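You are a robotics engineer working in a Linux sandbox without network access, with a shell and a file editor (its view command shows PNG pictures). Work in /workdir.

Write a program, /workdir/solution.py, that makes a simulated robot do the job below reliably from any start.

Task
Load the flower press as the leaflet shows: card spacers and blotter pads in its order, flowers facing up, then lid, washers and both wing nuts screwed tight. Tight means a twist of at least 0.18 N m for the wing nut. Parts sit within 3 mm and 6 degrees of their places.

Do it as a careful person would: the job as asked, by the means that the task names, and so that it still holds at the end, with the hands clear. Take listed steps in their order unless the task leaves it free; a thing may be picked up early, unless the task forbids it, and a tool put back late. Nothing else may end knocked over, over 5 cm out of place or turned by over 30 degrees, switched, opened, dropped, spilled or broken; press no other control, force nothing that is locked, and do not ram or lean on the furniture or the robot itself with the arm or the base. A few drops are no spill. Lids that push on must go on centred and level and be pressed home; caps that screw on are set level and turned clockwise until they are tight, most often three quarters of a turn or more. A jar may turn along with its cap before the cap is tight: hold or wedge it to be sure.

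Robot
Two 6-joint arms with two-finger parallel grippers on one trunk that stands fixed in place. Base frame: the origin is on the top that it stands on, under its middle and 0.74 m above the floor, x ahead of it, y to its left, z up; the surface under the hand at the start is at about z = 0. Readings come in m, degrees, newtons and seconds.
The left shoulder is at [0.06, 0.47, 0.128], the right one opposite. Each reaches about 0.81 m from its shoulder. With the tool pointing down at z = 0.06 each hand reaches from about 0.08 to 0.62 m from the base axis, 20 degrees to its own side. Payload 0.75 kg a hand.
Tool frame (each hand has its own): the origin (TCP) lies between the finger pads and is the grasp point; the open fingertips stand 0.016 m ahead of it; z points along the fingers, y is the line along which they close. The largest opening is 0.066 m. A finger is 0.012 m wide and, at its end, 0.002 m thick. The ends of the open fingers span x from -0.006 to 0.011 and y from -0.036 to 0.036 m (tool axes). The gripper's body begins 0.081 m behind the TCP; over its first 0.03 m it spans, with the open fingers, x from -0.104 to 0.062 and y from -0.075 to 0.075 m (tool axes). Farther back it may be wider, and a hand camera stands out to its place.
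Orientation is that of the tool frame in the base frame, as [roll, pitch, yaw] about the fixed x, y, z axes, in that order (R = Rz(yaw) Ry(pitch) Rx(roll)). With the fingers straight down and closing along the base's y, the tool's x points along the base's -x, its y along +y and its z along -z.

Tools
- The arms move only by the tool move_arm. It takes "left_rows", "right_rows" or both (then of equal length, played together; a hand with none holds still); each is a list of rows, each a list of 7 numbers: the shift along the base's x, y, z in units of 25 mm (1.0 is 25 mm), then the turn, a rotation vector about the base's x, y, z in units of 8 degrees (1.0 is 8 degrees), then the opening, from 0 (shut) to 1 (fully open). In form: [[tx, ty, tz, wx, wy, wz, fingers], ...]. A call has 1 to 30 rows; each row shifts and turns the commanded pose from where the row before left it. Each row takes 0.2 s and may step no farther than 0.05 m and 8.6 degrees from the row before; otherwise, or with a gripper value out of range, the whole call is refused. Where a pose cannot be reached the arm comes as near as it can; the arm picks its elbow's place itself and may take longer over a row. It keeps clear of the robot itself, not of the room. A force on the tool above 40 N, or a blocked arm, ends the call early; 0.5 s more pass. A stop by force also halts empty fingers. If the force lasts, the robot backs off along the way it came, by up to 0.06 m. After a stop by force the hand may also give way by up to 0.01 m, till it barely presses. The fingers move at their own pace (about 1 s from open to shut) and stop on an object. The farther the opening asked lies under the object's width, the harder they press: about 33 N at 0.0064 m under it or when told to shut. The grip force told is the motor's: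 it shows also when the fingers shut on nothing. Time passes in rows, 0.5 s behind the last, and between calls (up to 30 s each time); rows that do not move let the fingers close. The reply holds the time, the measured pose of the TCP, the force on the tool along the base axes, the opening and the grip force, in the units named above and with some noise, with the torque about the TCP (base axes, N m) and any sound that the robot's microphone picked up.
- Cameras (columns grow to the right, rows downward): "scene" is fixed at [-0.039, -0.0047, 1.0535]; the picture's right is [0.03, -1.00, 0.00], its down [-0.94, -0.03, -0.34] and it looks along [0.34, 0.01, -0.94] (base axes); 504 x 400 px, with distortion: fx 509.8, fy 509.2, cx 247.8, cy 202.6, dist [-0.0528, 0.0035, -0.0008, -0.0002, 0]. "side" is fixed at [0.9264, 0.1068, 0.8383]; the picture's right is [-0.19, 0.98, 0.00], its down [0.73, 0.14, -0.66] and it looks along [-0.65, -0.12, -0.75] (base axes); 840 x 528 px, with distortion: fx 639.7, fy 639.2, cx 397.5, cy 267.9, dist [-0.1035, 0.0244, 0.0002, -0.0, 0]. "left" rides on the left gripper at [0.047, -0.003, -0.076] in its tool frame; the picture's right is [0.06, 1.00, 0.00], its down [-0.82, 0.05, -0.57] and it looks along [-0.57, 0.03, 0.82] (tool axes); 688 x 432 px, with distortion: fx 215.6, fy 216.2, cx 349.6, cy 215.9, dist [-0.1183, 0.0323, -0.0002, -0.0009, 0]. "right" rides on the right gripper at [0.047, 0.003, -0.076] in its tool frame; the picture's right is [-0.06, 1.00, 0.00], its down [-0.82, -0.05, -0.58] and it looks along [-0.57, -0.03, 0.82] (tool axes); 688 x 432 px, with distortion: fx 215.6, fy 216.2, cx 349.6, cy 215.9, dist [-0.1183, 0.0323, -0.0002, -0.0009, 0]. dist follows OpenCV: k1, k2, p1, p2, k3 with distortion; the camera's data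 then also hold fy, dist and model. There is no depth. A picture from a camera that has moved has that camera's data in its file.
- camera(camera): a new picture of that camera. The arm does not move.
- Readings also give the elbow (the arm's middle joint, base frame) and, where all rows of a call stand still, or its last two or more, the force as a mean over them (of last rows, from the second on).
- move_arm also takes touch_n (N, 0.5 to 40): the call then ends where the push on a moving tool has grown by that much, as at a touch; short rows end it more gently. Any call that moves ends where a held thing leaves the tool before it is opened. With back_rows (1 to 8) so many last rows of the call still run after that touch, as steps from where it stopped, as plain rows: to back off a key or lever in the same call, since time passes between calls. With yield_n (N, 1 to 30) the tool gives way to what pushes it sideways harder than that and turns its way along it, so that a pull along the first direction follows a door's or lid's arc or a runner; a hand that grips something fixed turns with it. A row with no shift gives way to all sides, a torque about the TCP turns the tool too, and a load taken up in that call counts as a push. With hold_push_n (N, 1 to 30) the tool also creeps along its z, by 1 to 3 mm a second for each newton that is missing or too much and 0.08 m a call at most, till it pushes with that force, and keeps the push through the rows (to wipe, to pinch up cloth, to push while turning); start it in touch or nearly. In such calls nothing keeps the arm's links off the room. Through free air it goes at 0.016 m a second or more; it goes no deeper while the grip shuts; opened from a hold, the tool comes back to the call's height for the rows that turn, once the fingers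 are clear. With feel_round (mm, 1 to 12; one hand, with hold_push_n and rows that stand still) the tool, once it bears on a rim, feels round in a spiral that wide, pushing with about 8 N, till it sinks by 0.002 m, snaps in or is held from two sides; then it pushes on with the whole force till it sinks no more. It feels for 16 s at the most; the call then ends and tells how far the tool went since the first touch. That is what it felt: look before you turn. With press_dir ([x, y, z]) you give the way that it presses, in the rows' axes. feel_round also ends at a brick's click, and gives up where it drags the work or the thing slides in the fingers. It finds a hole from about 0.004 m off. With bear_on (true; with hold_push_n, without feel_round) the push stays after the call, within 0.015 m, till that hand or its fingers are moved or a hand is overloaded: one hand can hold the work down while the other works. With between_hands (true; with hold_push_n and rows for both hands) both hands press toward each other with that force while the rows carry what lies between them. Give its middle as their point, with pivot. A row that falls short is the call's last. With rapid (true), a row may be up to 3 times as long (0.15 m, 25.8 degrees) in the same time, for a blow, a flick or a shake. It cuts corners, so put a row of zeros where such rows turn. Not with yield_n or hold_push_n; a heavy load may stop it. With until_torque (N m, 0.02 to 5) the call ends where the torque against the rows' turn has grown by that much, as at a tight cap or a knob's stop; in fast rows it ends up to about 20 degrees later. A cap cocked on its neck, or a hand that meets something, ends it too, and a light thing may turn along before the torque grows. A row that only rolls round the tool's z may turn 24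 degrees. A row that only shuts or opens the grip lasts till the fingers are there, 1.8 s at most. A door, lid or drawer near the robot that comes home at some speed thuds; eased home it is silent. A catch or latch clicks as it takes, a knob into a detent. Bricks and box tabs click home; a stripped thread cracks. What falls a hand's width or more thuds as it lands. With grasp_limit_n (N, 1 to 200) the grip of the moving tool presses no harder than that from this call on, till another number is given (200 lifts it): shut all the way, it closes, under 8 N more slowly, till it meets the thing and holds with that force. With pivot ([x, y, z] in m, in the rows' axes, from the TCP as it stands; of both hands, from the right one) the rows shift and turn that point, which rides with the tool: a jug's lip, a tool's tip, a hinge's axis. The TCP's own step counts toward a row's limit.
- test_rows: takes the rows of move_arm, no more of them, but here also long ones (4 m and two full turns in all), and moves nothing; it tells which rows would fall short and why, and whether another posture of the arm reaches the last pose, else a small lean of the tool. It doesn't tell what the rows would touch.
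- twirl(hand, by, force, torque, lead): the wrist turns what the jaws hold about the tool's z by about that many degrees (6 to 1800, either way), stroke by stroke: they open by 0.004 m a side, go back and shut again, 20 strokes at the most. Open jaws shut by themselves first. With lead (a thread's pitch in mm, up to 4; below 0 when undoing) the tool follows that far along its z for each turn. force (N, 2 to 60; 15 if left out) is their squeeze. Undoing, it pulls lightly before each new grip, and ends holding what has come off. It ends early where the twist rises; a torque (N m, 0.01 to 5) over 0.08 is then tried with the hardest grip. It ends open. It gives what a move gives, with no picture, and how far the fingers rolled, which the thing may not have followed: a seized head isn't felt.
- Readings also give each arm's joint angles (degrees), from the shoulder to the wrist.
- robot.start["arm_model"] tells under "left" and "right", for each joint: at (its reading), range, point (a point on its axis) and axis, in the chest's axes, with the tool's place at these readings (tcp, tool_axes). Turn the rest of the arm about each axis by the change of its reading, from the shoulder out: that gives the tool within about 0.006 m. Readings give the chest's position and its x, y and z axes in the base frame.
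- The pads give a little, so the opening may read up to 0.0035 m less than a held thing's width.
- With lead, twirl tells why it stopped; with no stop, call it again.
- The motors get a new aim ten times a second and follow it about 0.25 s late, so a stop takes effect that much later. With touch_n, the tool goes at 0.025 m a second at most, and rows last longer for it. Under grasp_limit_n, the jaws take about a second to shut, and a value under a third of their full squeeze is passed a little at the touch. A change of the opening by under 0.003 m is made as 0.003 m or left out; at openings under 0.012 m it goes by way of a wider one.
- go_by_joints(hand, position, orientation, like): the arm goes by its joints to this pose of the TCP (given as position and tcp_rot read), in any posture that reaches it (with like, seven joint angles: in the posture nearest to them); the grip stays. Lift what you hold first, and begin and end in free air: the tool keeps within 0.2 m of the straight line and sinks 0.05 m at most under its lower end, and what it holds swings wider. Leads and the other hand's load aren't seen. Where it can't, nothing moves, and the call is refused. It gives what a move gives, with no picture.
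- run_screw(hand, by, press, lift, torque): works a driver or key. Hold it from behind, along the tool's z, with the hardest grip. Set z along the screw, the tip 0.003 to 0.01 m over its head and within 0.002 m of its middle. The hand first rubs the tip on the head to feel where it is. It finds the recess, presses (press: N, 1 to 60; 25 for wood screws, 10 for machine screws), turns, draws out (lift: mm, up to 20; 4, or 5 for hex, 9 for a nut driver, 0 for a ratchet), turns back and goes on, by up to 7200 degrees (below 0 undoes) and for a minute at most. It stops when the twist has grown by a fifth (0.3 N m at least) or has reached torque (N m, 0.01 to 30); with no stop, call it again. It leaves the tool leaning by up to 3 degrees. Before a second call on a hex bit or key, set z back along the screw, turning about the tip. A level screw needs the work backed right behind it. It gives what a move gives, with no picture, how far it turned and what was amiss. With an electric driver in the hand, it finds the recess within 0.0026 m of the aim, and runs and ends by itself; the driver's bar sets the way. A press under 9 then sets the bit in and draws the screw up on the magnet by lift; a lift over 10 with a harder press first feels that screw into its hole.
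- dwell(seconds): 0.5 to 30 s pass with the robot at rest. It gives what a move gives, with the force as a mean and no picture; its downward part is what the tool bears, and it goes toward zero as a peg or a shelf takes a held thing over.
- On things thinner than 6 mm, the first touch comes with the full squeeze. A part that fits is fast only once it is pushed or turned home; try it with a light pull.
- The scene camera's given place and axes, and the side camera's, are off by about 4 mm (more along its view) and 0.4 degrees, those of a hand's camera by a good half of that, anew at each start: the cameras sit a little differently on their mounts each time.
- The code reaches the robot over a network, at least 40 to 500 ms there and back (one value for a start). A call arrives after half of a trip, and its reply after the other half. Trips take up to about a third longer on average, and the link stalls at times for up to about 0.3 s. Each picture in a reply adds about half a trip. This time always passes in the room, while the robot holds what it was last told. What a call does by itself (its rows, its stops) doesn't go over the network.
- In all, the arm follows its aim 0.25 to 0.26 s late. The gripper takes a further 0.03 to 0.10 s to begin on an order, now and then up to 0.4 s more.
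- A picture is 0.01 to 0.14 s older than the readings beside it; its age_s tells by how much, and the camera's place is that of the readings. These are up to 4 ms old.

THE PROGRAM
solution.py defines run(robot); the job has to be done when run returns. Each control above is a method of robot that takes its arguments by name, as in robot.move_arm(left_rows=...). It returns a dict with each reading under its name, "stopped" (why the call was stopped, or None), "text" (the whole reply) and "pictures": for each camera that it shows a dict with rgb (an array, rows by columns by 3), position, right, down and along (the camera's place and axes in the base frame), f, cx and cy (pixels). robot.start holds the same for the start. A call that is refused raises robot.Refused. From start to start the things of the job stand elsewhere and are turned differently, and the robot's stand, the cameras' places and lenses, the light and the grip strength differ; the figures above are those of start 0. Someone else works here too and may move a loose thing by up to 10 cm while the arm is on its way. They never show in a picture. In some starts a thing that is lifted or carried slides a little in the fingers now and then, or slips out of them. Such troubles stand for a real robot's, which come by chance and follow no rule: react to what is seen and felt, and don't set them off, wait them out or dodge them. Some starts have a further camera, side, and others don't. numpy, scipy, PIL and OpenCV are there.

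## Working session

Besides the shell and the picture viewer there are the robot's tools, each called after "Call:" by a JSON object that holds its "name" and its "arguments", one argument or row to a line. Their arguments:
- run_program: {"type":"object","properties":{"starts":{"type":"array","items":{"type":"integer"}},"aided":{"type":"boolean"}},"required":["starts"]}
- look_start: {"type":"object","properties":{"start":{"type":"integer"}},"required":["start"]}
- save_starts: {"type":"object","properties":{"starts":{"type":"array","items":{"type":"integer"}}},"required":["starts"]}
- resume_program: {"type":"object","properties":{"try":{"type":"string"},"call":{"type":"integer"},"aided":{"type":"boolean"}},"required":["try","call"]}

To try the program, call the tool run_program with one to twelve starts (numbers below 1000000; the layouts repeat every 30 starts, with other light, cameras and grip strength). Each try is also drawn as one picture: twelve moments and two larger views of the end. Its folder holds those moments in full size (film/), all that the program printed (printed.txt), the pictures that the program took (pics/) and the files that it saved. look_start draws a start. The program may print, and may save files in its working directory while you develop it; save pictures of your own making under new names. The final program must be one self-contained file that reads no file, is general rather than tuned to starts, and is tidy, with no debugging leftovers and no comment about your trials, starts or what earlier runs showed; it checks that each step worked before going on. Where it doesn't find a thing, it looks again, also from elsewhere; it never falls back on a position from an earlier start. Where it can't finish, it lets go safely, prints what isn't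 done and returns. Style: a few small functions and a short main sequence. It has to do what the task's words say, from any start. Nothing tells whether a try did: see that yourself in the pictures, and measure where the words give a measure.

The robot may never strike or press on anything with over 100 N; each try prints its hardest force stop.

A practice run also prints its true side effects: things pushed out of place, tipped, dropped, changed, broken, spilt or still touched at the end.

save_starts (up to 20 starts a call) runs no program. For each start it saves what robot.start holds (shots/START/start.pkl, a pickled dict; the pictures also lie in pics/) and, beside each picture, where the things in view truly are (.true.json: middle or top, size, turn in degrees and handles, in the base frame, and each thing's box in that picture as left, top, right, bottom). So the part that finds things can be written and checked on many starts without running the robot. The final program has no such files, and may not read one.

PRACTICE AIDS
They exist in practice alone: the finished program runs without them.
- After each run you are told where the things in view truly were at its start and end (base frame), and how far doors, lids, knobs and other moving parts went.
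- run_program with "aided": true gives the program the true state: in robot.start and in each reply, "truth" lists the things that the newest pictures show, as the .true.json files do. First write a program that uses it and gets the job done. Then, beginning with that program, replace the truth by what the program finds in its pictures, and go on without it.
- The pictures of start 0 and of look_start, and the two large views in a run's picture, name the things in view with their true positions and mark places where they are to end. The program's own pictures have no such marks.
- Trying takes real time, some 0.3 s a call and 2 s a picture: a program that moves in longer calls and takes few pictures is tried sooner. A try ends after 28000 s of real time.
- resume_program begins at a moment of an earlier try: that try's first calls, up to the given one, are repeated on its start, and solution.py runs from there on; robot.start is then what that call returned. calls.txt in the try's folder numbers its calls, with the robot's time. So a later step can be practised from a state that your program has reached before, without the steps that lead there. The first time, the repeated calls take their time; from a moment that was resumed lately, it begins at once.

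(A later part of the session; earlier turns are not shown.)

View /workdir/m.png

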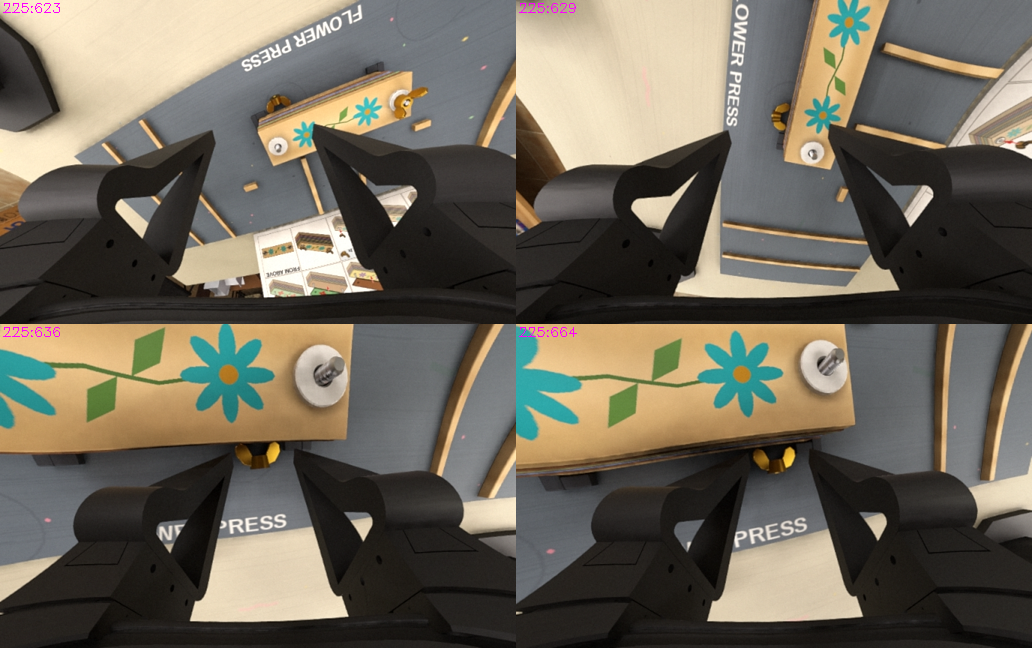

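```bash
cd /workdir && awk '/STEP fasten_nut/{c++} c>=2' runs/030_start235/log.txt | sed -e "s/\[(\[/(/; s/np.float64//g" | grep -v "nuts \[\|stroke" | cut -c1-170 | head -48; cat an/complete.py; cat an/load.py; sed -n 1,241p src/b_arm.py
```

```text
[712 1386] STEP fasten_nut (1,)
[712 1386] studs-base [ 1.54 -2.63] 4 cal 1.797
[719 1404] nut [165.51 -51.76   5.99] tilt 97.99 axis 9.691 roll 13.92 fit [0.9  0.88] (0.279, -0.025, 0.085], 76.0, 0), ([0.162, -0.052, 0.006], 97.0, 98)]
[719 1404] SETBACK fasten_nut (1,) there is no room to grasp a wing nut
[733 1424] nut [165.35 -51.9    5.73] tilt 99.44 axis 9.798 roll 12.53 fit [0.88 0.89] (0.279, -0.025, 0.085], 76.0, 0), ([0.162, -0.052, 0.006], 97.0, 98)]
[733 1424] SETBACK fasten_nut (1,) there is no room to grasp a wing nut
[748 1452] nut [165.72 -52.21   6.01] tilt 97.12 axis 7.858 roll 15.12 fit [0.83 0.72] (0.279, -0.025, 0.085], 76.0, 0), ([0.162, -0.052, 0.006], 97.0, 98)]
[748 1452] SETBACK fasten_nut (1,) there is no room to grasp a wing nut
[762 1475] nut [165.81 -52.17   6.53] tilt 99.99 axis 9.343 roll 15.45 fit [0.89 0.8 ] (0.279, -0.025, 0.085], 76.0, 0), ([0.162, -0.052, 0.006], 97.0, 98)]
[762 1475] SETBACK fasten_nut (1,) there is no room to grasp a wing nut
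[777 1504] nut [165.41 -51.79   6.14] tilt 97.41 axis 8.819 roll 14.53 fit [0.87 0.89] (0.279, -0.025, 0.085], 76.0, 0), ([0.162, -0.052, 0.006], 97.0, 98)]
[781 1518] nut [165.33 -51.85   6.48] tilt 97.81 axis 8.456 roll 15.33 fit [0.86 0.89 0.91] (0.279, -0.025, 0.085], 76.0, 0), ([0.162, -0.052, 0.006], 97.0, 98)]
[784 1522] nut [165.27 -51.8    6.65] tilt 97.71 axis 7.713 roll 15.82 fit [0.86 0.89 0.92 0.91] (0.279, -0.025, 0.085], 76.0, 0), ([0.162, -0.052, 0.006], 97.0, 98)]
[784 1522] grasp yaw -174.5 lean 8 opening 0.04206
[788 1530] gripped nut 0.0325 [-0.71  0.58  0.04  1.15  1.72 -0.93] [ 0.2 -1.9  3.8]
[789 1532] STOP move_arm stopped in row 5 (right hand): the held thing left the tool; the commanded pose is now the measured one
[789 1532] SETBACK fasten_nut (1,) stopped in row 5 (right hand): the held thing left the tool
[803 1559] nut [134.59 -62.9    9.29] tilt 0.02332 axis -133.3 roll 0.01536 fit [0.78 0.7 ] (0.279, -0.025, 0.085], 76.0, 0), ([0.132, -0.063, 0.01], 178.0, 0)]
[806 1568] nut [134.61 -63.13   9.38] tilt 0.04314 axis 106.4 roll 0.01359 fit [0.77 0.71 0.75] (0.279, -0.025, 0.085], 76.0, 0), ([0.132, -0.063, 0.01], 178.0, 0)]
[810 1584] nut [134.47 -63.02   9.57] tilt 0.04215 axis 124.1 roll 0.0248 fit [0.78 0.71 0.75 0.87] (0.279, -0.025, 0.085], 76.0, 0), ([0.132, -0.063, 0.01], 178.0, 0)]
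[810 1584] grasp yaw -196.9 lean 15 opening 0.02379
[813 1591] gripped nut 0.0149 slide [ 19.95   0.55   0.    -0.     0.   785.4 ]
[816 1600] RESULT (0.279, -0.025, 0.085], 76.0, 0), ([0.133, -0.062, 0.01], 177.0, 0)]
[824 1622] nut [135.64 -62.63   8.72] tilt 0.0722 axis 95.33 roll -0.009533 fit [0.76 0.56] (0.279, -0.025, 0.085], 76.0, 0), ([0.133, -0.062, 0.01], 177.0, 0)]
[827 1642] nut [135.54 -62.8    8.99] tilt 0.1353 axis 101 roll -0.02831 fit [0.76 0.5  0.85] (0.279, -0.025, 0.085], 76.0, 0), ([0.133, -0.062, 0.01], 177.0, 0)]
[830 1657] nut [135.43 -62.88   9.08] tilt 0.1503 axis 106.5 roll -0.04421 fit [0.75 0.53 0.86 0.87] (0.279, -0.025, 0.085], 76.0, 0), ([0.133, -0.062, 0.01], 177.0, 0)]
[830 1657] grasp yaw -110.6 lean 30 opening 0.04139
[834 1673] gripped nut 0.026 [-0.57  1.3  -0.79  5.2   0.13 -8.04] [ 1.  -1.2  4.4]
[834 1673] SETBACK fasten_nut (1,) the fingers have missed the wing nut
[850 1702] nut [143.07 -55.08   9.06] tilt 0.01183 axis 27.94 roll -0.004352 fit [0.81 0.75] (0.279, -0.025, 0.085], 76.0, 0), ([0.14, -0.055, 0.01], -84.0, 0)]
[854 1714] nut [142.95 -54.94   9.35] tilt 0.04299 axis 25.35 roll -0.01393 fit [0.81 0.74 0.9 ] (0.279, -0.025, 0.085], 76.0, 0), ([0.14, -0.055, 0.01], -84.0, 0)]
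[857 1719] nut [142.91 -54.97   9.49] tilt 0.05535 axis 21.33 roll -0.01434 fit [0.81 0.74 0.91 0.92] (0.279, -0.025, 0.085], 76.0, 0), ([0.14, -0.055, 0.01], -84.0, 0)]
[857 1719] grasp yaw -173.7 lean 15 opening 0.0426
[862 1728] gripped nut 0.0329 [-0.85  1.6   0.03  0.23  0.33 -3.59] [-0.5 -1.9  4.7]
[865 1732] in hand 0.9363 [-0.04 -0.01  0.01 -0.58  0.28 -2.05]
[865 1732] holding [ 3.03  0.02 16.91] tilt 14.91 (0.279, -0.025, 0.085], 76.0, 0), ([0.139, -0.06, 0.117], -84.0, 0)]
[865 1732] set down [281.65  73.22  71.2 ] lean 14.91 nut 0.02835 [ 65.33  40.2   57.02   7.32  70.1  -25.34]
[868 1739] in hand 0.9266 [-0.   -0.27 -0.08  0.2   0.01  0.09]
[870 1743] down [-0.01 -0.03 -0.19 -5.1   1.18 -1.36] [ 0.4 -0.1  6.8] 0.3061
[879 1764] nut [280.86  73.38  80.72] tilt 0.0136 axis -151.4 roll 0.01195 fit [0.87 0.79] (0.279, -0.025, 0.085], 76.0, 0), ([0.279, 0.073, 0.081], 180.0, 0)]
[883 1776] nut [280.88  73.15  80.77] tilt 0.04288 axis 106.7 roll 0.01242 fit [0.88 0.77 0.82] (0.279, -0.025, 0.085], 76.0, 0), ([0.279, 0.073, 0.081], 180.0, 0)]
[886 1782] nut [280.93  73.    80.88] tilt 0.05649 axis 99.77 roll 0.009805 fit [0.88 0.76 0.84 0.83] (0.279, -0.025, 0.085], 76.0, 0), ([0.279, 0.073, 0.081], 180.0, 0)]
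[886 1782] grasp yaw -90.22 lean 8.538e-07 opening 0.0426
[890 1790] gripped nut 0.0329 [ 0.88  1.12  1.18  2.45 -0.71  6.4 ] [-0.1 -0.1  4.6]
[893 1793] in hand 0.8781 [ 0.06 -0.75 -0.   -0.58 -0.08 -7.11]
[893 1793] holding [ 1.41  0.1  20.62] tilt 0.07374 (0.279, -0.025, 0.085], 76.0, 0), ([0.277, 0.072, 0.111], 179.0, 0)]
[897 1806] in hand 0.8693 [-0.1   0.01 -0.01  0.69  0.04  0.03]
[900 1812] in hand 0.8989 [-0.06 -0.08 -0.01  0.51 -0.09  9.55]
import sys; L=list(map(int,sys.argv[1:])); sys.argv=sys.argv[:1]
exec(open('/workdir/an/natural.py').read())
w.mishaps=[]
def chain(arm,N):
    out=''
    for k in range(4):
        p=carry(N,NUT_MIDDLE)
        lo=list(lookouts_on(w,arm,p))
        if not lo: return out+'NOLOOK'
        eyes=[(T@arm.mount())[:3,3] for T in lo]
        if max(np.linalg.norm(e-eyes[0]) for e in eyes)<.06: out+='(1eye)'
        try: T,o,sl=next(nut_plans(w,arm,N))
        except Failed: return out+'X'
        if not sl: return out+('ok' if abs(T[:3,1]@N[:3,0])>.97 and 180-slant(T)<21 else 'rough')
        M=sl[-1]@inverse(T)@N; p=carry(M,NUT_MIDDLE); p[2]=ground(w,p); out+='b>' if len(sl)==1 else 'c>'
        N=resting_nut(p,heading(M[:3,2])+90,*NUT_RESTS[rng.integers(3)])
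    return out+'LOOP'
for n in L:
    things=json.load(open(f'/workdir/shots/{n}/pics/000_scene.true.json'))
    things=things if isinstance(things,list) else things.get('things',things)
    b=[t for t in things if t['name']=='press base'][0]['centre']; place_kit(b)
    for t in [t for t in things if t['name']=='wing nut']:
        N,roll=true_nut(t,b[0]-.105); out=[]
        if n==7 and t['tilt']==85: N=pose(t['centre'])@turn(Y,-48)@pose(-np.array(t['centre']))@N
        for off in (-3.5,0,3.5):
            res=[]
            for arm in sorted(w.arms,key=lambda a:a.distance(N[:3,3])):
                arm.calibration[0]=np.radians(off)
                if arm.distance(N[:3,3])<.57 and not any(r.endswith('ok') for r in res): res.append(arm.name[0]+':'+chain(arm,N))
            out.append(','.join(res))
        if any(not o.endswith(':ok') for o in out): print(n,t['centre'][:2],t['yaw'],t['tilt'],' | '.join(out),flush=True)
import pickle,sys,glob,json,zlib
from PIL import Image
exec(open('/workdir/solution.py').read())
def picture(f):
    d=json.load(open(f[:-4]+'.json')); d['rgb']=np.array(Image.open(f).convert('RGB')); return d
def load_state(f):
    w=inflate(pickle.loads(zlib.decompress(open(f,'rb').read()))); w.adjust(1); return w
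def load_views(run,w):
    calls,views,start=pickle.load(open(run+'/calls.pkl','rb'))
    files=[f for f in sorted(glob.glob(run+'/pics/*.png')) if not f.split('/')[-1].startswith('000') and ('left' in f or 'right' in f)]
    files=files[-len(views):]
    for f,(n,name,q,P,b) in zip(files,views):
        a=[a for a in w.arms if a.name==name][0]; a.q=q
        v=View(picture(f),a); v.file=f; v.n=n
        yield v
def cut(v,c,half,scale,draw=()):
    M=np.array([[scale,0,(half-c[0])*scale],[0,scale,(half-c[1])*scale]],float)
    im=cv2.warpAffine(v.image.astype(np.uint8),M,(2*half*scale,)*2,flags=cv2.INTER_CUBIC)
    for pts,col in draw:
        for p in np.reshape(pts,(-1,2)): cv2.circle(im,tuple(np.round(M@np.r_[p,1]).astype(int).tolist()),1,col,-1)
    cv2.putText(im,v.file.split('/')[-1][:5] if hasattr(v,'file') else '',(2,10),0,.35,(255,255,0))
    return im
def sheet(ims,cols,out):
    ims=ims+[np.zeros_like(ims[0])]*(-len(ims)%cols)
    Image.fromarray(np.vstack([np.hstack(ims[i:i+cols]) for i in range(0,len(ims),cols)])).save(out)
def viewmap(run):
    calls,views,start=pickle.load(open(run+'/calls.pkl','rb'))
    files=[f for f in sorted(glob.glob(run+'/pics/*.png'),key=lambda f:int(f.split('/')[-1].split('_')[0])) if not f.split('/')[-1].startswith('000') and ('left' in f or 'right' in f)]
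    return {v[0]:(f,*v[1:]) for f,v in zip(files[-len(views):],views)}

# ---------------------------------------------------------------- arms

class Arm:
    """One arm: its kinematics, their calibration, and moves that allow for joint friction."""

    MOVING = [0, 1, 3, 4, 5, 6]
    # Joint zeros, flex under gravity, camera mount, foot of the arm, link lengths.
    SIGMA = np.r_[[0.045] * 6, [0.001] * 2, [0.003] * 3, [0.004] * 3, [0.0015] * 3, [0.004] * 3,
                  [0.0006] * 2]

    def __init__(self, robot, name):
        start = robot.start
        model = start["arm_model"][name]
        chest = pose(start["chest position"], np.array(start["chest axes"]).T)
        self.robot, self.name, self.side = robot, name, 1 if name == "left" else -1
        self.zero = np.radians(model["at"])[self.MOVING]
        self.points = carry(chest, np.array(model["point"])[self.MOVING])
        self.axes = unit(np.array(model["axis"])[self.MOVING]) @ chest[:3, :3].T
        self.home = chest @ pose(model["tcp"], Rotation.from_matrix(np.array(model["tool_axes"]).T).as_matrix())
        self.nominal_mount = inverse(self.home) @ camera_pose(start["pictures"][name])
        self.calibration = np.zeros(len(self.SIGMA))
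        self.bias, self.lead = np.zeros(6), np.zeros(6)
        self.opening, self.held, self.grey = FULL_OPENING, None, None
        self.note(start)
        self.command = self.chain(self.q)[0]

    def chain(self, q, stretch=(0, 0)):
        """The tool's pose, its Jacobian and the joints' places at these angles."""
        T, axes, points = np.eye(4), [], []
        for j, (axis, point, angle) in enumerate(zip(self.axes, self.points, q - self.zero)):
            if j in (2, 4):
                T = T @ pose(unit(point - self.points[j // 2]) * stretch[j // 4])
            axes.append(T[:3, :3] @ axis)
            points.append(T[:3, :3] @ point + T[:3, 3])
            R = cv2.Rodrigues(axis * angle)[0]
            T = T @ pose(point - R @ point, R)
        T, axes, points = T @ self.home, np.array(axes), np.array(points)
        return T, np.vstack([np.cross(axes, T[:3, 3] - points).T, axes.T]), points

    def load(self, q):
        """The torque of gravity on shoulder and elbow, for 1 kg each at elbow, wrist and hand."""
        T, J, points = self.chain(q)
        masses = np.array([points[2], points[4], carry(T, [0, 0, -0.11])])
        torque = [np.cross(masses - points[j], -9.8 * Z).sum(0) @ J[3:, j] for j in (1, 2)]
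        return np.r_[0, torque, 0, 0, 0]

    def tool(self, q=None):
        """Where the tool truly is at these readings."""
        q, c = self.q if q is None else q, self.calibration
        flex = np.r_[0, c[6:8], 0, 0, 0] * self.load(q)
        return twist(c[14:20]) @ self.chain(q + c[:6] + flex, c[20:22])[0]

    def distance(self, point):
        return np.linalg.norm(point[:2] - self.points[0, :2])

    def wrist(self):
        """How far the hand is rolled clockwise, in degrees."""
        return np.degrees(self.q[5]) * np.sign(self.axes[5] @ self.home[:3, 2])

    def mount(self):
        return self.nominal_mount @ twist(self.calibration[8:14])

    def camera(self, q=None):
        return self.tool(q) @ self.mount()

    def camera_slopes(self, q):
        """The twist of the camera, in the base frame, for a change of each calibration value."""
        _, J, points = self.chain(q + self.calibration[:6])
        joints = np.vstack([np.cross(points, J[3:].T).T, J[3:]])
        links = np.vstack([unit(points[[2, 4]] - points[[1, 2]]).T, np.zeros((3, 2))])
        return np.hstack([joints, (joints * self.load(q))[:, 1:3], adjoint(self.camera(q)), np.eye(6), links])

    def solve(self, goal, q=None):
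        """The readings at which the tool is truly at goal, or None if it is out of reach."""
        if q is None:
            wrist = carry(goal, [0, 0, -0.2]) - self.points[0]
            q = np.radians([heading(wrist) * self.axes[0, 2], 10, 90, 0, 80, 0])
            for _ in range(12):
                T, J, _ = self.chain(q)
                error = np.r_[goal[:3, 3] - T[:3, 3], 0.3 * np.cross(T[:3, 2], goal[:3, 2])]
                J = np.vstack([J[:3], 0.3 * (J[3:] - np.outer(T[:3, 2], T[:3, 2] @ J[3:]))])
                q = q + np.clip(np.linalg.solve(J.T @ J + 1e-3 * np.eye(6), J.T @ error), -0.4, 0.4)
            if q[4] < 0:
                q[3:5] = q[3] + np.pi, -q[4]
            T, J, _ = self.chain(q)
            q[3], q[5] = wrap(q[3], 2 * np.pi), gap(goal, T)[3:] @ J[3:, 5]
        for _ in range(25):
            error = gap(goal, self.tool(q))
            if np.abs(error).max() < 2e-5:
                return q if np.all((JOINT_ROOM[:, 0] < q) & (q < JOINT_ROOM[:, 1])) else None
            J = self.chain(q)[1]
            q = q + np.clip(np.linalg.solve(J.T @ J + 1e-6 * np.eye(6), J.T @ error), -0.3, 0.3)
        return None

    def note(self, reply):
        """Take over the readings of a reply."""
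        name = self.name
        q = np.radians(reply[name + "_joint angles"])[self.MOVING]
        read = pose(reply[name + "_position"],
                    Rotation.from_euler("xyz", reply[name + "_tcp_rot"], degrees=True).as_matrix())
        T, J, _ = self.chain(q)
        weight = 1 / np.r_[[1e-4] * 3, [8e-4] * 3] ** 2
        self.q = q + np.linalg.solve(J.T @ (J * weight[:, None]) + np.eye(6) / 8e-4 ** 2,
                                     J.T @ (weight * gap(read, T)))
        self.width, self.squeeze = reply[name + "_width"], reply[name + "_gripper_force"]
        self.force, self.torque = np.array(reply[name + "_force"]), np.array(reply[name + "_torque"])

    def rows(self, commands):
        """The rows of move_arm that lead through these commanded poses."""
        rows = []
        for last, T in zip([self.command, *commands], commands):
            step = gap(T, last)
            only_roll = np.linalg.norm(step[3:]) - abs(step[3:] @ last[:3, 2]) < 1e-9
            count = int(max(np.linalg.norm(step[:3]) / 0.048,
                            np.degrees(np.linalg.norm(step[3:])) / (23 if only_roll else 8.4))) + 1
            row = np.r_[step[:3] / 0.025, np.degrees(step[3:]) / 8] / count
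            rows += [row.tolist() + [float(np.clip(self.opening / FULL_OPENING, 0, 1))]] * count
        return rows

    def send(self, commands, **options):
        """Play commanded poses; whether a nut that the fingers push round ended the move."""
        rows = self.rows(commands)
        for first in range(0, len(rows), 30):
            reply = self.robot.move_arm(**{self.name + "_rows": rows[first:first + 30]}, **options)
            self.note(reply)
            if "out of reach" in reply["text"]:
                self.resync()
                raise Failed(f"the {self.name} arm has no room to move there")
            if reply["stopped"]:
                self.command = self.chain(self.q + SAG * self.load(self.q) + self.bias)[0]
                if "torque grew" in reply["stopped"] or ("left the tool" in reply["stopped"] and not self.held):
                    return True
                raise Failed(reply["stopped"].split(";")[0])
        self.command = commands[-1]
        return False

    def reaches(self, *goals):
        """Whether the tool can go through goals; where the elbow is folded, the robot is asked."""
        stops = [self.solve(T) for T in goals]
        if any(q is None for q in stops):
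            return False
        if max(q[2] for q in stops) < np.radians(145):
            return True
        stops = [self.q] + [q + np.radians([0, 0, 1.5, 0, 0, 0]) for q in stops]
        path = [self.chain(q)[0] for a, b in zip(stops, stops[1:]) for q in np.linspace(a, b, 30 // len(goals))[1:]]
        steps = [gap(T, last) for last, T in zip([self.command, *path], path)]
        rows = [np.r_[step[:3] / 0.025, np.degrees(step[3:]) / 8, 0.7].tolist() for step in steps]
        return "short" not in self.robot.test_rows(**{self.name + "_rows": rows})["text"]

    def follow(self, path, rest=1, learn=0.0):
        """Lead the joints along path, each ahead of its aim by its friction."""
        commands, last = [], self.q
        for i, q in enumerate(path):
            ahead = path[min(i + 1, len(path) - 1)]
            self.lead = np.clip(self.lead + (ahead - last) / np.radians(0.07), -1, 1)
            aim = q + SAG * self.load(q) + self.bias + FRICTION * self.lead
            commands.append(self.chain(aim)[0])
            last = q
        self.send(commands + commands[-1:] * rest)
        self.bias = self.bias + learn * np.clip(path[-1] - self.q, -0.03, 0.03)

    def route(self, goals, speed):
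        """Joint angles, one set a row, on straight lines through goals, easing in at the last."""
        path, q, T = [], self.q, self.tool()
        for goal in goals:
            near = np.linalg.norm(gap(goal, T)[3:]) < 0.5
            end = self.solve(goal, q) if near else None
            end = self.solve(goal) if end is None else end
            if end is None:
                raise Failed(f"the {self.name} hand cannot reach {goal[:3, 3].round(3)}")
            shift = goal[:3, 3] - T[:3, 3]
            rows = max(np.linalg.norm(shift) / (0.2 * speed), np.abs(end - q).max() / np.radians(7.5))
            parts = np.linspace(0, 1, int(rows) + 2)[1:]
            if goal is goals[-1] and rows > 1:
                parts = np.sin(np.linspace(0, np.pi / 2, int(1.35 * rows) + 2)[1:])
            for part in parts:
                between = q + part * (end - q)
                straight = self.solve(pose(T[:3, 3] + part * shift, self.tool(between)[:3, :3]), between)
                path.append(between if straight is None else straight)
            q, T = end, goal
        return path

    def go(self, *goals, speed=0.17, opening=None, learn=0.7):
        """Move the tool through goals."""
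        if opening is not None:
            self.opening = opening
        self.follow(self.route(goals, speed), learn=learn)

    def settle(self, goal, frame=np.eye(4), within=(0.0007, 0.001, 1.0), tries=6):
        """Correct until frame, which rides on the tool, is at goal: sideways, in height, in degrees."""
        for attempt in range(tries + 1):
            error = gap(goal, self.tool() @ frame)
            sizes = np.linalg.norm(error[:2]), abs(error[2]), np.degrees(np.linalg.norm(error[3:]))
            if np.all(np.array(sizes) < within):
                return True
            if attempt < tries:
                self.go(goal @ inverse(frame), speed=0.04, learn=0.6)
        return False

    def peck(self, goal, rise=0.007, touching=False):
        """Come down on goal from above, the same way each time, and learn from the error."""
        top, end = self.solve(shifted(goal, rise * Z), self.q), self.solve(goal, self.q)
        if top is None or end is None:
            raise Failed(f"the {self.name} hand cannot reach {goal[:3, 3].round(3)}")
        aside = np.radians([0.5, 0, 0, 0.7, 0, 0.7])
        path = [top + k * aside for k in (0, 0, 1, 0.5, 0.15, 0)]
        self.follow(path + [top + k * (end - top) for k in (0.25, 0.5, 0.7, 0.87, 1)], rest=0)
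        error = gap(goal, self.tool()) * ([1, 1, 0, 0, 0, 0] if touching else 1)
        self.bias = self.bias + 0.65 * np.linalg.solve(self.chain(self.q)[1], error)

    def roll(self, degrees, step, opening, shift=np.zeros(3), **options):
        """Set the fingers, then turn the hand about its own axis, clockwise if positive."""
        self.opening, start = opening, shifted(self.command, shift)
        angles = np.linspace(0, degrees, int(abs(degrees) / step) + 2)
        return self.send([start @ turn(Z, angle) for angle in (*angles, degrees)], **options)

    def rest(self):
        """Wait till the arm stands still."""
        for _ in range(4):
            before = self.q
            self.note(self.robot.dwell(seconds=0.5))
            if np.abs(self.q - before).max() < np.radians(0.25):
                return

    def grip(self, opening):
        """Open or shut the fingers where the hand stands."""
        self.opening = opening
        self.send([self.command] * 2)
        if opening == 0:
            self.rest()

    def resync(self):
        """In free air, make the commanded pose a known one."""
        T = self.chain(self.q + SAG * self.load(self.q))[0]
        angles = Rotation.from_matrix(T[:3, :3]).as_euler("xyz", degrees=True)
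        like = np.insert(np.degrees(self.q), 2, 0.0)
        self.note(self.robot.go_by_joints(hand=self.name, position=T[:3, 3].tolist(),
                                          orientation=angles.tolist(), like=like.tolist()))
        self.command, self.bias = T, np.zeros(6)
```

```bash
cd /workdir && cat src/d_world.py; grep -n "def let_go" -A14 src/*.py | cut -d- -f3- ; cat an/natural.py
```

```text
# ---------------------------------------------------------------- the world

def apart(part, other):
    return np.linalg.norm(part.pose[:2, 3] - other.pose[:2, 3])


def sight_patch(view, guesses):
    """The first of the guesses that the edges bear out."""
    spread = np.r_[0.006, 0.006, 0.012, 0.07, 0.1, 0.06]
    for kind, T in guesses:
        if T[0, 0] < 0:
            T = T @ turn(Z, 180)
        seen = Sighting(view, Part(kind, T, stored_height(kind)), inverse(view.pose) @ T, spread, (8, 5, 3, 2, 2))
        if seen.matched > 0.82:
            seen.part.pose = view.pose @ seen.relative
            if kind not in ("lid", "base") or wooden_kind(view, seen.part.pose) == kind:
                return seen


class World:
    """The parts' places and the arms' calibration, adjusted together to all sightings."""

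    JITTER = np.r_[[2e-4] * 3, [6e-4] * 3]
    PLAY = np.array([7e-4, 7e-4, 0.008])

    def __init__(self, robot):
        self.robot = robot
        self.arms = [Arm(robot, "left"), Arm(robot, "right")]
        self.marks = []     # each part in each place where it has been seen
        self.present = []   # those that are still there and not covered
        self.stack = []     # what has been put on the studs
        self.nuts = []      # the places of loose wing nuts
        self.fastened = []  # the sides whose stud bears a nut
        self.tightened = []  # those whose nut is tight
        self.aim, self.mishaps = None, []  # the arm and place of the latest pick, and of those that went wrong
        self.studs, self.shots, self.busy = None, [], self.arms[0]
        self.middle = np.array([0.31, 0.0, 0.0])
        self.adjust(1)
        for arm in self.arms:
            arm.grey = View(robot.start["pictures"][arm.name], arm).board

    def arm(self, side):
        return self.arms[side < 0]

    def stud(self, side):
        return carry(self.studs.pose, [0, side * HOLE_AT, 0])

    def of_kind(self, kind):
        return [part for part in self.present if part.kind == kind]

    def loose(self, kind):
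        return [part for part in self.of_kind(kind) if part not in self.stack]

    def top(self):
        """The height of the uppermost plate on the studs."""
        return max(part.height for part in self.stack if part.kind != "washer")

    def failures(self, place, arm=None):
        """How often a pick from this place has gone wrong, so that the next one can be another."""
        return sum(arm in (None, by) and np.linalg.norm(where[:2] - place[:2]) < 0.015 for by, where in self.mishaps)

    def add(self, part):
        self.marks.append(part)
        self.present.append(part)
        self.covariance = block_diag(self.covariance, np.diag(np.r_[[0.0015] * 3, [0.01] * 3] ** 2))
        return part

    def forget(self, part):
        self.present = [other for other in self.present if other is not part]

    def renew_studs(self, covered):
        """The base has play in its holders, so the studs are measured anew after each touch."""
        anchor = self.studs or self.stack[0]
        self.forget(self.studs)
        self.studs = self.add(Part("studs", at_height(anchor.pose, STUD_TOP), STUD_TOP, anchor))
        self.studs.thickness = STUD_TOP - covered
        self.studs.bare = [side for side in (-1, 1) if side not in self.fastened]
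        for i, part in enumerate(self.stack):
            if part in self.present and part.kind != "base":
                self.forget(part)
                anchor = None if part.kind == "washer" else self.studs
                self.stack[i] = self.add(Part(part.kind, part.pose, part.height, anchor))

    def columns(self, thing):
        """Where an arm's or a part's values lie among all unknowns."""
        size = len(Arm.SIGMA)
        if thing in self.arms:
            return size * self.arms.index(thing) + np.arange(size)
        return 2 * size + 6 * self.marks.index(thing) + np.arange(6)

    def slopes(self, arm, camera, moves, part):
        """How the part's pose in the camera changes with the unknowns, and with a jitter of the camera."""
        A = np.zeros((6, 2 * len(Arm.SIGMA) + 6 * len(self.marks)))
        back = -adjoint(inverse(part.pose))
        A[:, self.columns(arm)], A[:, self.columns(part)] = back @ moves, np.eye(6)
        return A, back @ adjoint(camera)

    def priors(self):
        """Normal equations for what is known beforehand: small errors, level parts, their heights."""
        sigma = np.r_[np.tile(Arm.SIGMA, 2), np.tile([0.05] * 3 + [0.3] * 3, len(self.marks))]
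        H, g = np.diag(sigma ** -2.0), np.zeros(len(sigma))
        for arm in self.arms:
            g[self.columns(arm)] = arm.calibration / Arm.SIGMA ** 2
        for part in self.marks:
            if part.height is not None:
                up, at = part.pose[2, :3], self.columns(part)
                A = np.zeros((3, 6))
                A[0, :3], A[1:, 3:] = up, np.cross(np.eye(3), up)[:2]
                scale = np.array([3e-4, 4e-3, 4e-3])
                errors = np.r_[min(part.pose[2, 3] - np.atleast_1d(part.height), key=abs), up[:2]] / scale
                A, weight = A / scale[:, None], 1 / (1 + errors @ errors / 30)
                H[np.ix_(at, at)] += weight * A.T @ A
                g[at] += weight * A.T @ errors
            if part.anchor:
                at = np.r_[self.columns(part), self.columns(part.anchor)]
                A = np.hstack([np.eye(6), -np.eye(6)])[[0, 1, 5]] / self.PLAY[:, None]
                H[np.ix_(at, at)] += A.T @ A
                g[at] += A.T @ (untwist(inverse(part.anchor.pose) @ part.pose)[[0, 1, 5]] / self.PLAY)
        return H, g

    def adjust(self, rounds=2):
        """Least squares over all pictures so far."""
        for _ in range(rounds):
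            H, g = self.priors()
            for arm, q, sightings in self.shots:
                camera, moves = arm.camera(q), arm.camera_slopes(q)
                own, cross, pull = np.diag(self.JITTER ** -2.0), np.zeros((6, len(g))), np.zeros(6)
                for seen in sightings:
                    A, B = self.slopes(arm, camera, moves, seen.part)
                    error = untwist(inverse(camera @ seen.relative) @ seen.part.pose)
                    W = seen.information / (1 + seen.misfit / 30)
                    at = np.flatnonzero(A.any(0))
                    H[np.ix_(at, at)] += A[:, at].T @ W @ A[:, at]
                    g += A.T @ (W @ error)
                    own, cross, pull = own + B.T @ W @ B, cross + B.T @ W @ A, pull + B.T @ W @ error
                    seen.last = A, B, error
                H -= cross.T @ np.linalg.solve(own, cross)
                g -= cross.T @ np.linalg.solve(own, pull)
                for seen in sightings:
                    seen.last += (own, cross, pull)
            self.covariance = np.linalg.inv(H)
            step = -self.covariance @ g
            for arm in self.arms:
                arm.calibration = arm.calibration + step[self.columns(arm)]
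            for part in self.marks:
                part.pose = part.pose @ twist(step[self.columns(part)])
            for seen in (seen for shot in self.shots for seen in shot[2]):
                A, B, error, own, cross, pull = seen.last
                error = error + A @ step - B @ np.linalg.solve(own, pull + cross @ step)
                seen.misfit, seen.last = error @ seen.information @ error, None

    def doubt(self, view, part):
        """The covariance of the part's pose in this view."""
        A, B = self.slopes(view.arm, view.pose, view.arm.camera_slopes(view.q), part)
        return A @ self.covariance @ A.T + (B * self.JITTER ** 2) @ B.T

    def surprise(self, view, seen, part):
        """How ill a sighting fits the part's known place, as a chi-square."""
        error, H = untwist(inverse(view.pose @ seen.relative) @ part.pose), seen.information
        return error @ np.linalg.solve(np.eye(6) + H @ self.doubt(view, part), H @ error)

    def take_in(self, view, sightings):
        """Add sightings to the newest shot and adjust everything."""
        for seen in sightings:
            seen.misfit = 0.0
            view.seen[seen.part] = seen
        if sightings:
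            self.shots[-1][2].extend(sightings)
            self.adjust()
            view.pose = view.arm.camera(view.q)

    def track(self, view):
        """Sight the known parts where they are expected."""
        sightings = []
        for part in self.present:
            if part not in view.seen:
                doubt = np.sqrt(np.diag(self.doubt(view, part)))
                spread = doubt + np.r_[[0.001] * 3, [0.005] * 3]
                reaches = (8, 5, 3, 2) if doubt[:2].max() > 0.001 else (4, 2, 2)
                guess = inverse(view.pose) @ part.pose
                if part.kind == "studs":
                    seen = StudSighting(view, part, guess, spread, (8,))
                else:
                    seen = Sighting(view, part, guess, spread, reaches)
                if seen.matched > 0.7 and self.surprise(view, seen, part) < 60:
                    sightings.append(seen)
        self.take_in(view, sightings)

    def discover(self, view):
        """Sight the parts wherever they lie; one of a kind goes first, for it cannot be mistaken."""
        candidates = [sight_patch(view, guesses) for guesses in find_parts(view)]
        for seen in sorted(filter(None, candidates), key=lambda s: STOCK[s.part.kind]):
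            new = seen.part
            new.pose = view.pose @ seen.relative
            twins = [part for part in [*view.seen, *self.stack] if part.kind == new.kind and apart(part, new) < 0.015]
            if self.stack:
                new.height = np.array([0, BOARD_TOP, RACK_TOP, RACK_TOP + 0.004, self.top()]) + new.thickness
                twins = [part for part in twins if part in view.seen or new.pose[2, 3] < part.pose[2, 3] + 0.005]
            if twins or (new.kind == "base" and self.stack):
                continue
            near = 0.12 if STOCK[new.kind] == 1 else 0.025
            known = [part for part in self.loose(new.kind) if part not in view.seen and apart(part, new) < near]
            fitting = min(known, key=lambda part: self.surprise(view, seen, part), default=None)
            if fitting and self.surprise(view, seen, fitting) < 150:
                seen.part = fitting
            else:
                self.make_room(view, new)
                self.add(new)
            self.take_in(view, [seen])

    def make_room(self, view, new):
        """Forget the part that the new one must be, if it was moved."""
        known = [part for part in self.loose(new.kind) if part not in view.seen]
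        nearest = min(known, key=lambda part: apart(part, new), default=None)
        if nearest and (STOCK[new.kind] == 1 or apart(nearest, new) < 0.03):
            self.forget(nearest)

    def look(self, arm, search=False):
        """Take a picture with this arm's camera and learn from it."""
        arm.rest()
        view = View(self.robot.camera(camera=arm.name)["pictures"][arm.name], arm)
        self.shots.append((arm, arm.q, []))
        if arm.held:
            view.in_hand = arm.held.measure(view)
        if search:
            self.discover(view)
        self.track(view)
        return view
src/e_plates.py:166:def let_go(arm, opening, height=TRAVEL):
    arm.held = None
    arm.grip(opening)
    arm.go(shifted(arm.tool(), 0.012 * Z), at_height(arm.tool(), height), speed=0.1, learn=0)


# ---------------------------------------------------------------- stacking plates

def thread(world, arm, place):
    """Lower the held plate over the studs to place(), the pose that its top face is to have."""
    held = arm.held

    def over_studs(rise):
        return at_height(place(), STUD_TOP + rise + held.part.thickness)

__name__='x'
exec(open('/workdir/an/load.py').read())
import time
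log=lambda *a:None
w=load_state(glob.glob('runs/021_start6/state_nut_order*')[0]); w.nuts=[]; w.fastened=[]
Arm.reaches=lambda s,*g: all((q:=s.solve(T)) is not None and q[2]<np.radians(146) for T in g)
w.present=[]
def place_kit(b):
    w.stack[0].pose=pose([b[0],b[1],BASE_TOP]); w.studs.pose=pose([b[0],b[1],STUD_TOP]); w.middle=np.array([b[0],b[1],0])
def true_nut(t,edge):
    c=np.array(t['centre']); best=None
    for roll in np.arange(-40,40.1,1):
      for sgn in (1,):
        T=turn(Z,t['yaw'])@turn(X,t['tilt'])@turn(Z,roll)
        T=turn(Z,t['yaw']-heading(T[:3,0]))@T
        T=shifted(T,c-carry(T,NUT_MIDDLE)); P=carry(T,NUT_POINTS)
        g=np.where(P[:,0]>edge+.001,.012,0)
        e=abs((P[:,2]-g).min())+1e-6*abs(roll)
        if t['tilt']==115: e+=abs(roll)
        if t['tilt']==98: e+=abs(abs(roll)-15)
        if best is None or e<best[0]: best=e,T,roll
    return best[1],best[2]
rng=np.random.default_rng(0)
def kind(T,N):
    R=inverse(N)@T@pad(0.002)
    return '%.0f/%.0f/%.0f,%.0f'%(wrap(heading(T[:3,1])-heading(N[:3,0]),180),180-slant(T),R[0,3]*1e3,R[2,3]*1e3)
if __name__=='x' and len(sys.argv)>1:
  for n in map(int,sys.argv[1:]):
    things=json.load(open(f'/workdir/shots/{n}/pics/000_scene.true.json'))
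    things=things if isinstance(things,list) else things.get('things',things)
    b=[t for t in things if t['name']=='press base'][0]['centre']; place_kit(b)
    for t in [t for t in things if t['name']=='wing nut']:
        N,roll=true_nut(t,b[0]-.105); out=[]; t0=time.time()
        for arm in w.arms:
            if arm.distance(N[:3,3])>.535: continue
            out.append(arm.name[0]+':')
            for dx in (-.0015,0,.0015):
                try: T,o,sl=next(nut_plans(w,arm,shifted(N,dx*X))); out.append(kind(T,shifted(N,dx*X))+'o%.0f'%(o*1e3)+('>%.0f,%.0f,%.0f'%(*gap(sl[0],T)[:2]*1e3,np.degrees(gap(sl[-1],T)[5])) if sl else ''))
                except Failed: out.append('X')
        print(n,np.round((np.array(t['centre'])-[b[0]-.105,b[1],0])*1e3)[:2],t['yaw'],t['tilt'],roll,' '.join(out),'%.1fs'%(time.time()-t0))
```

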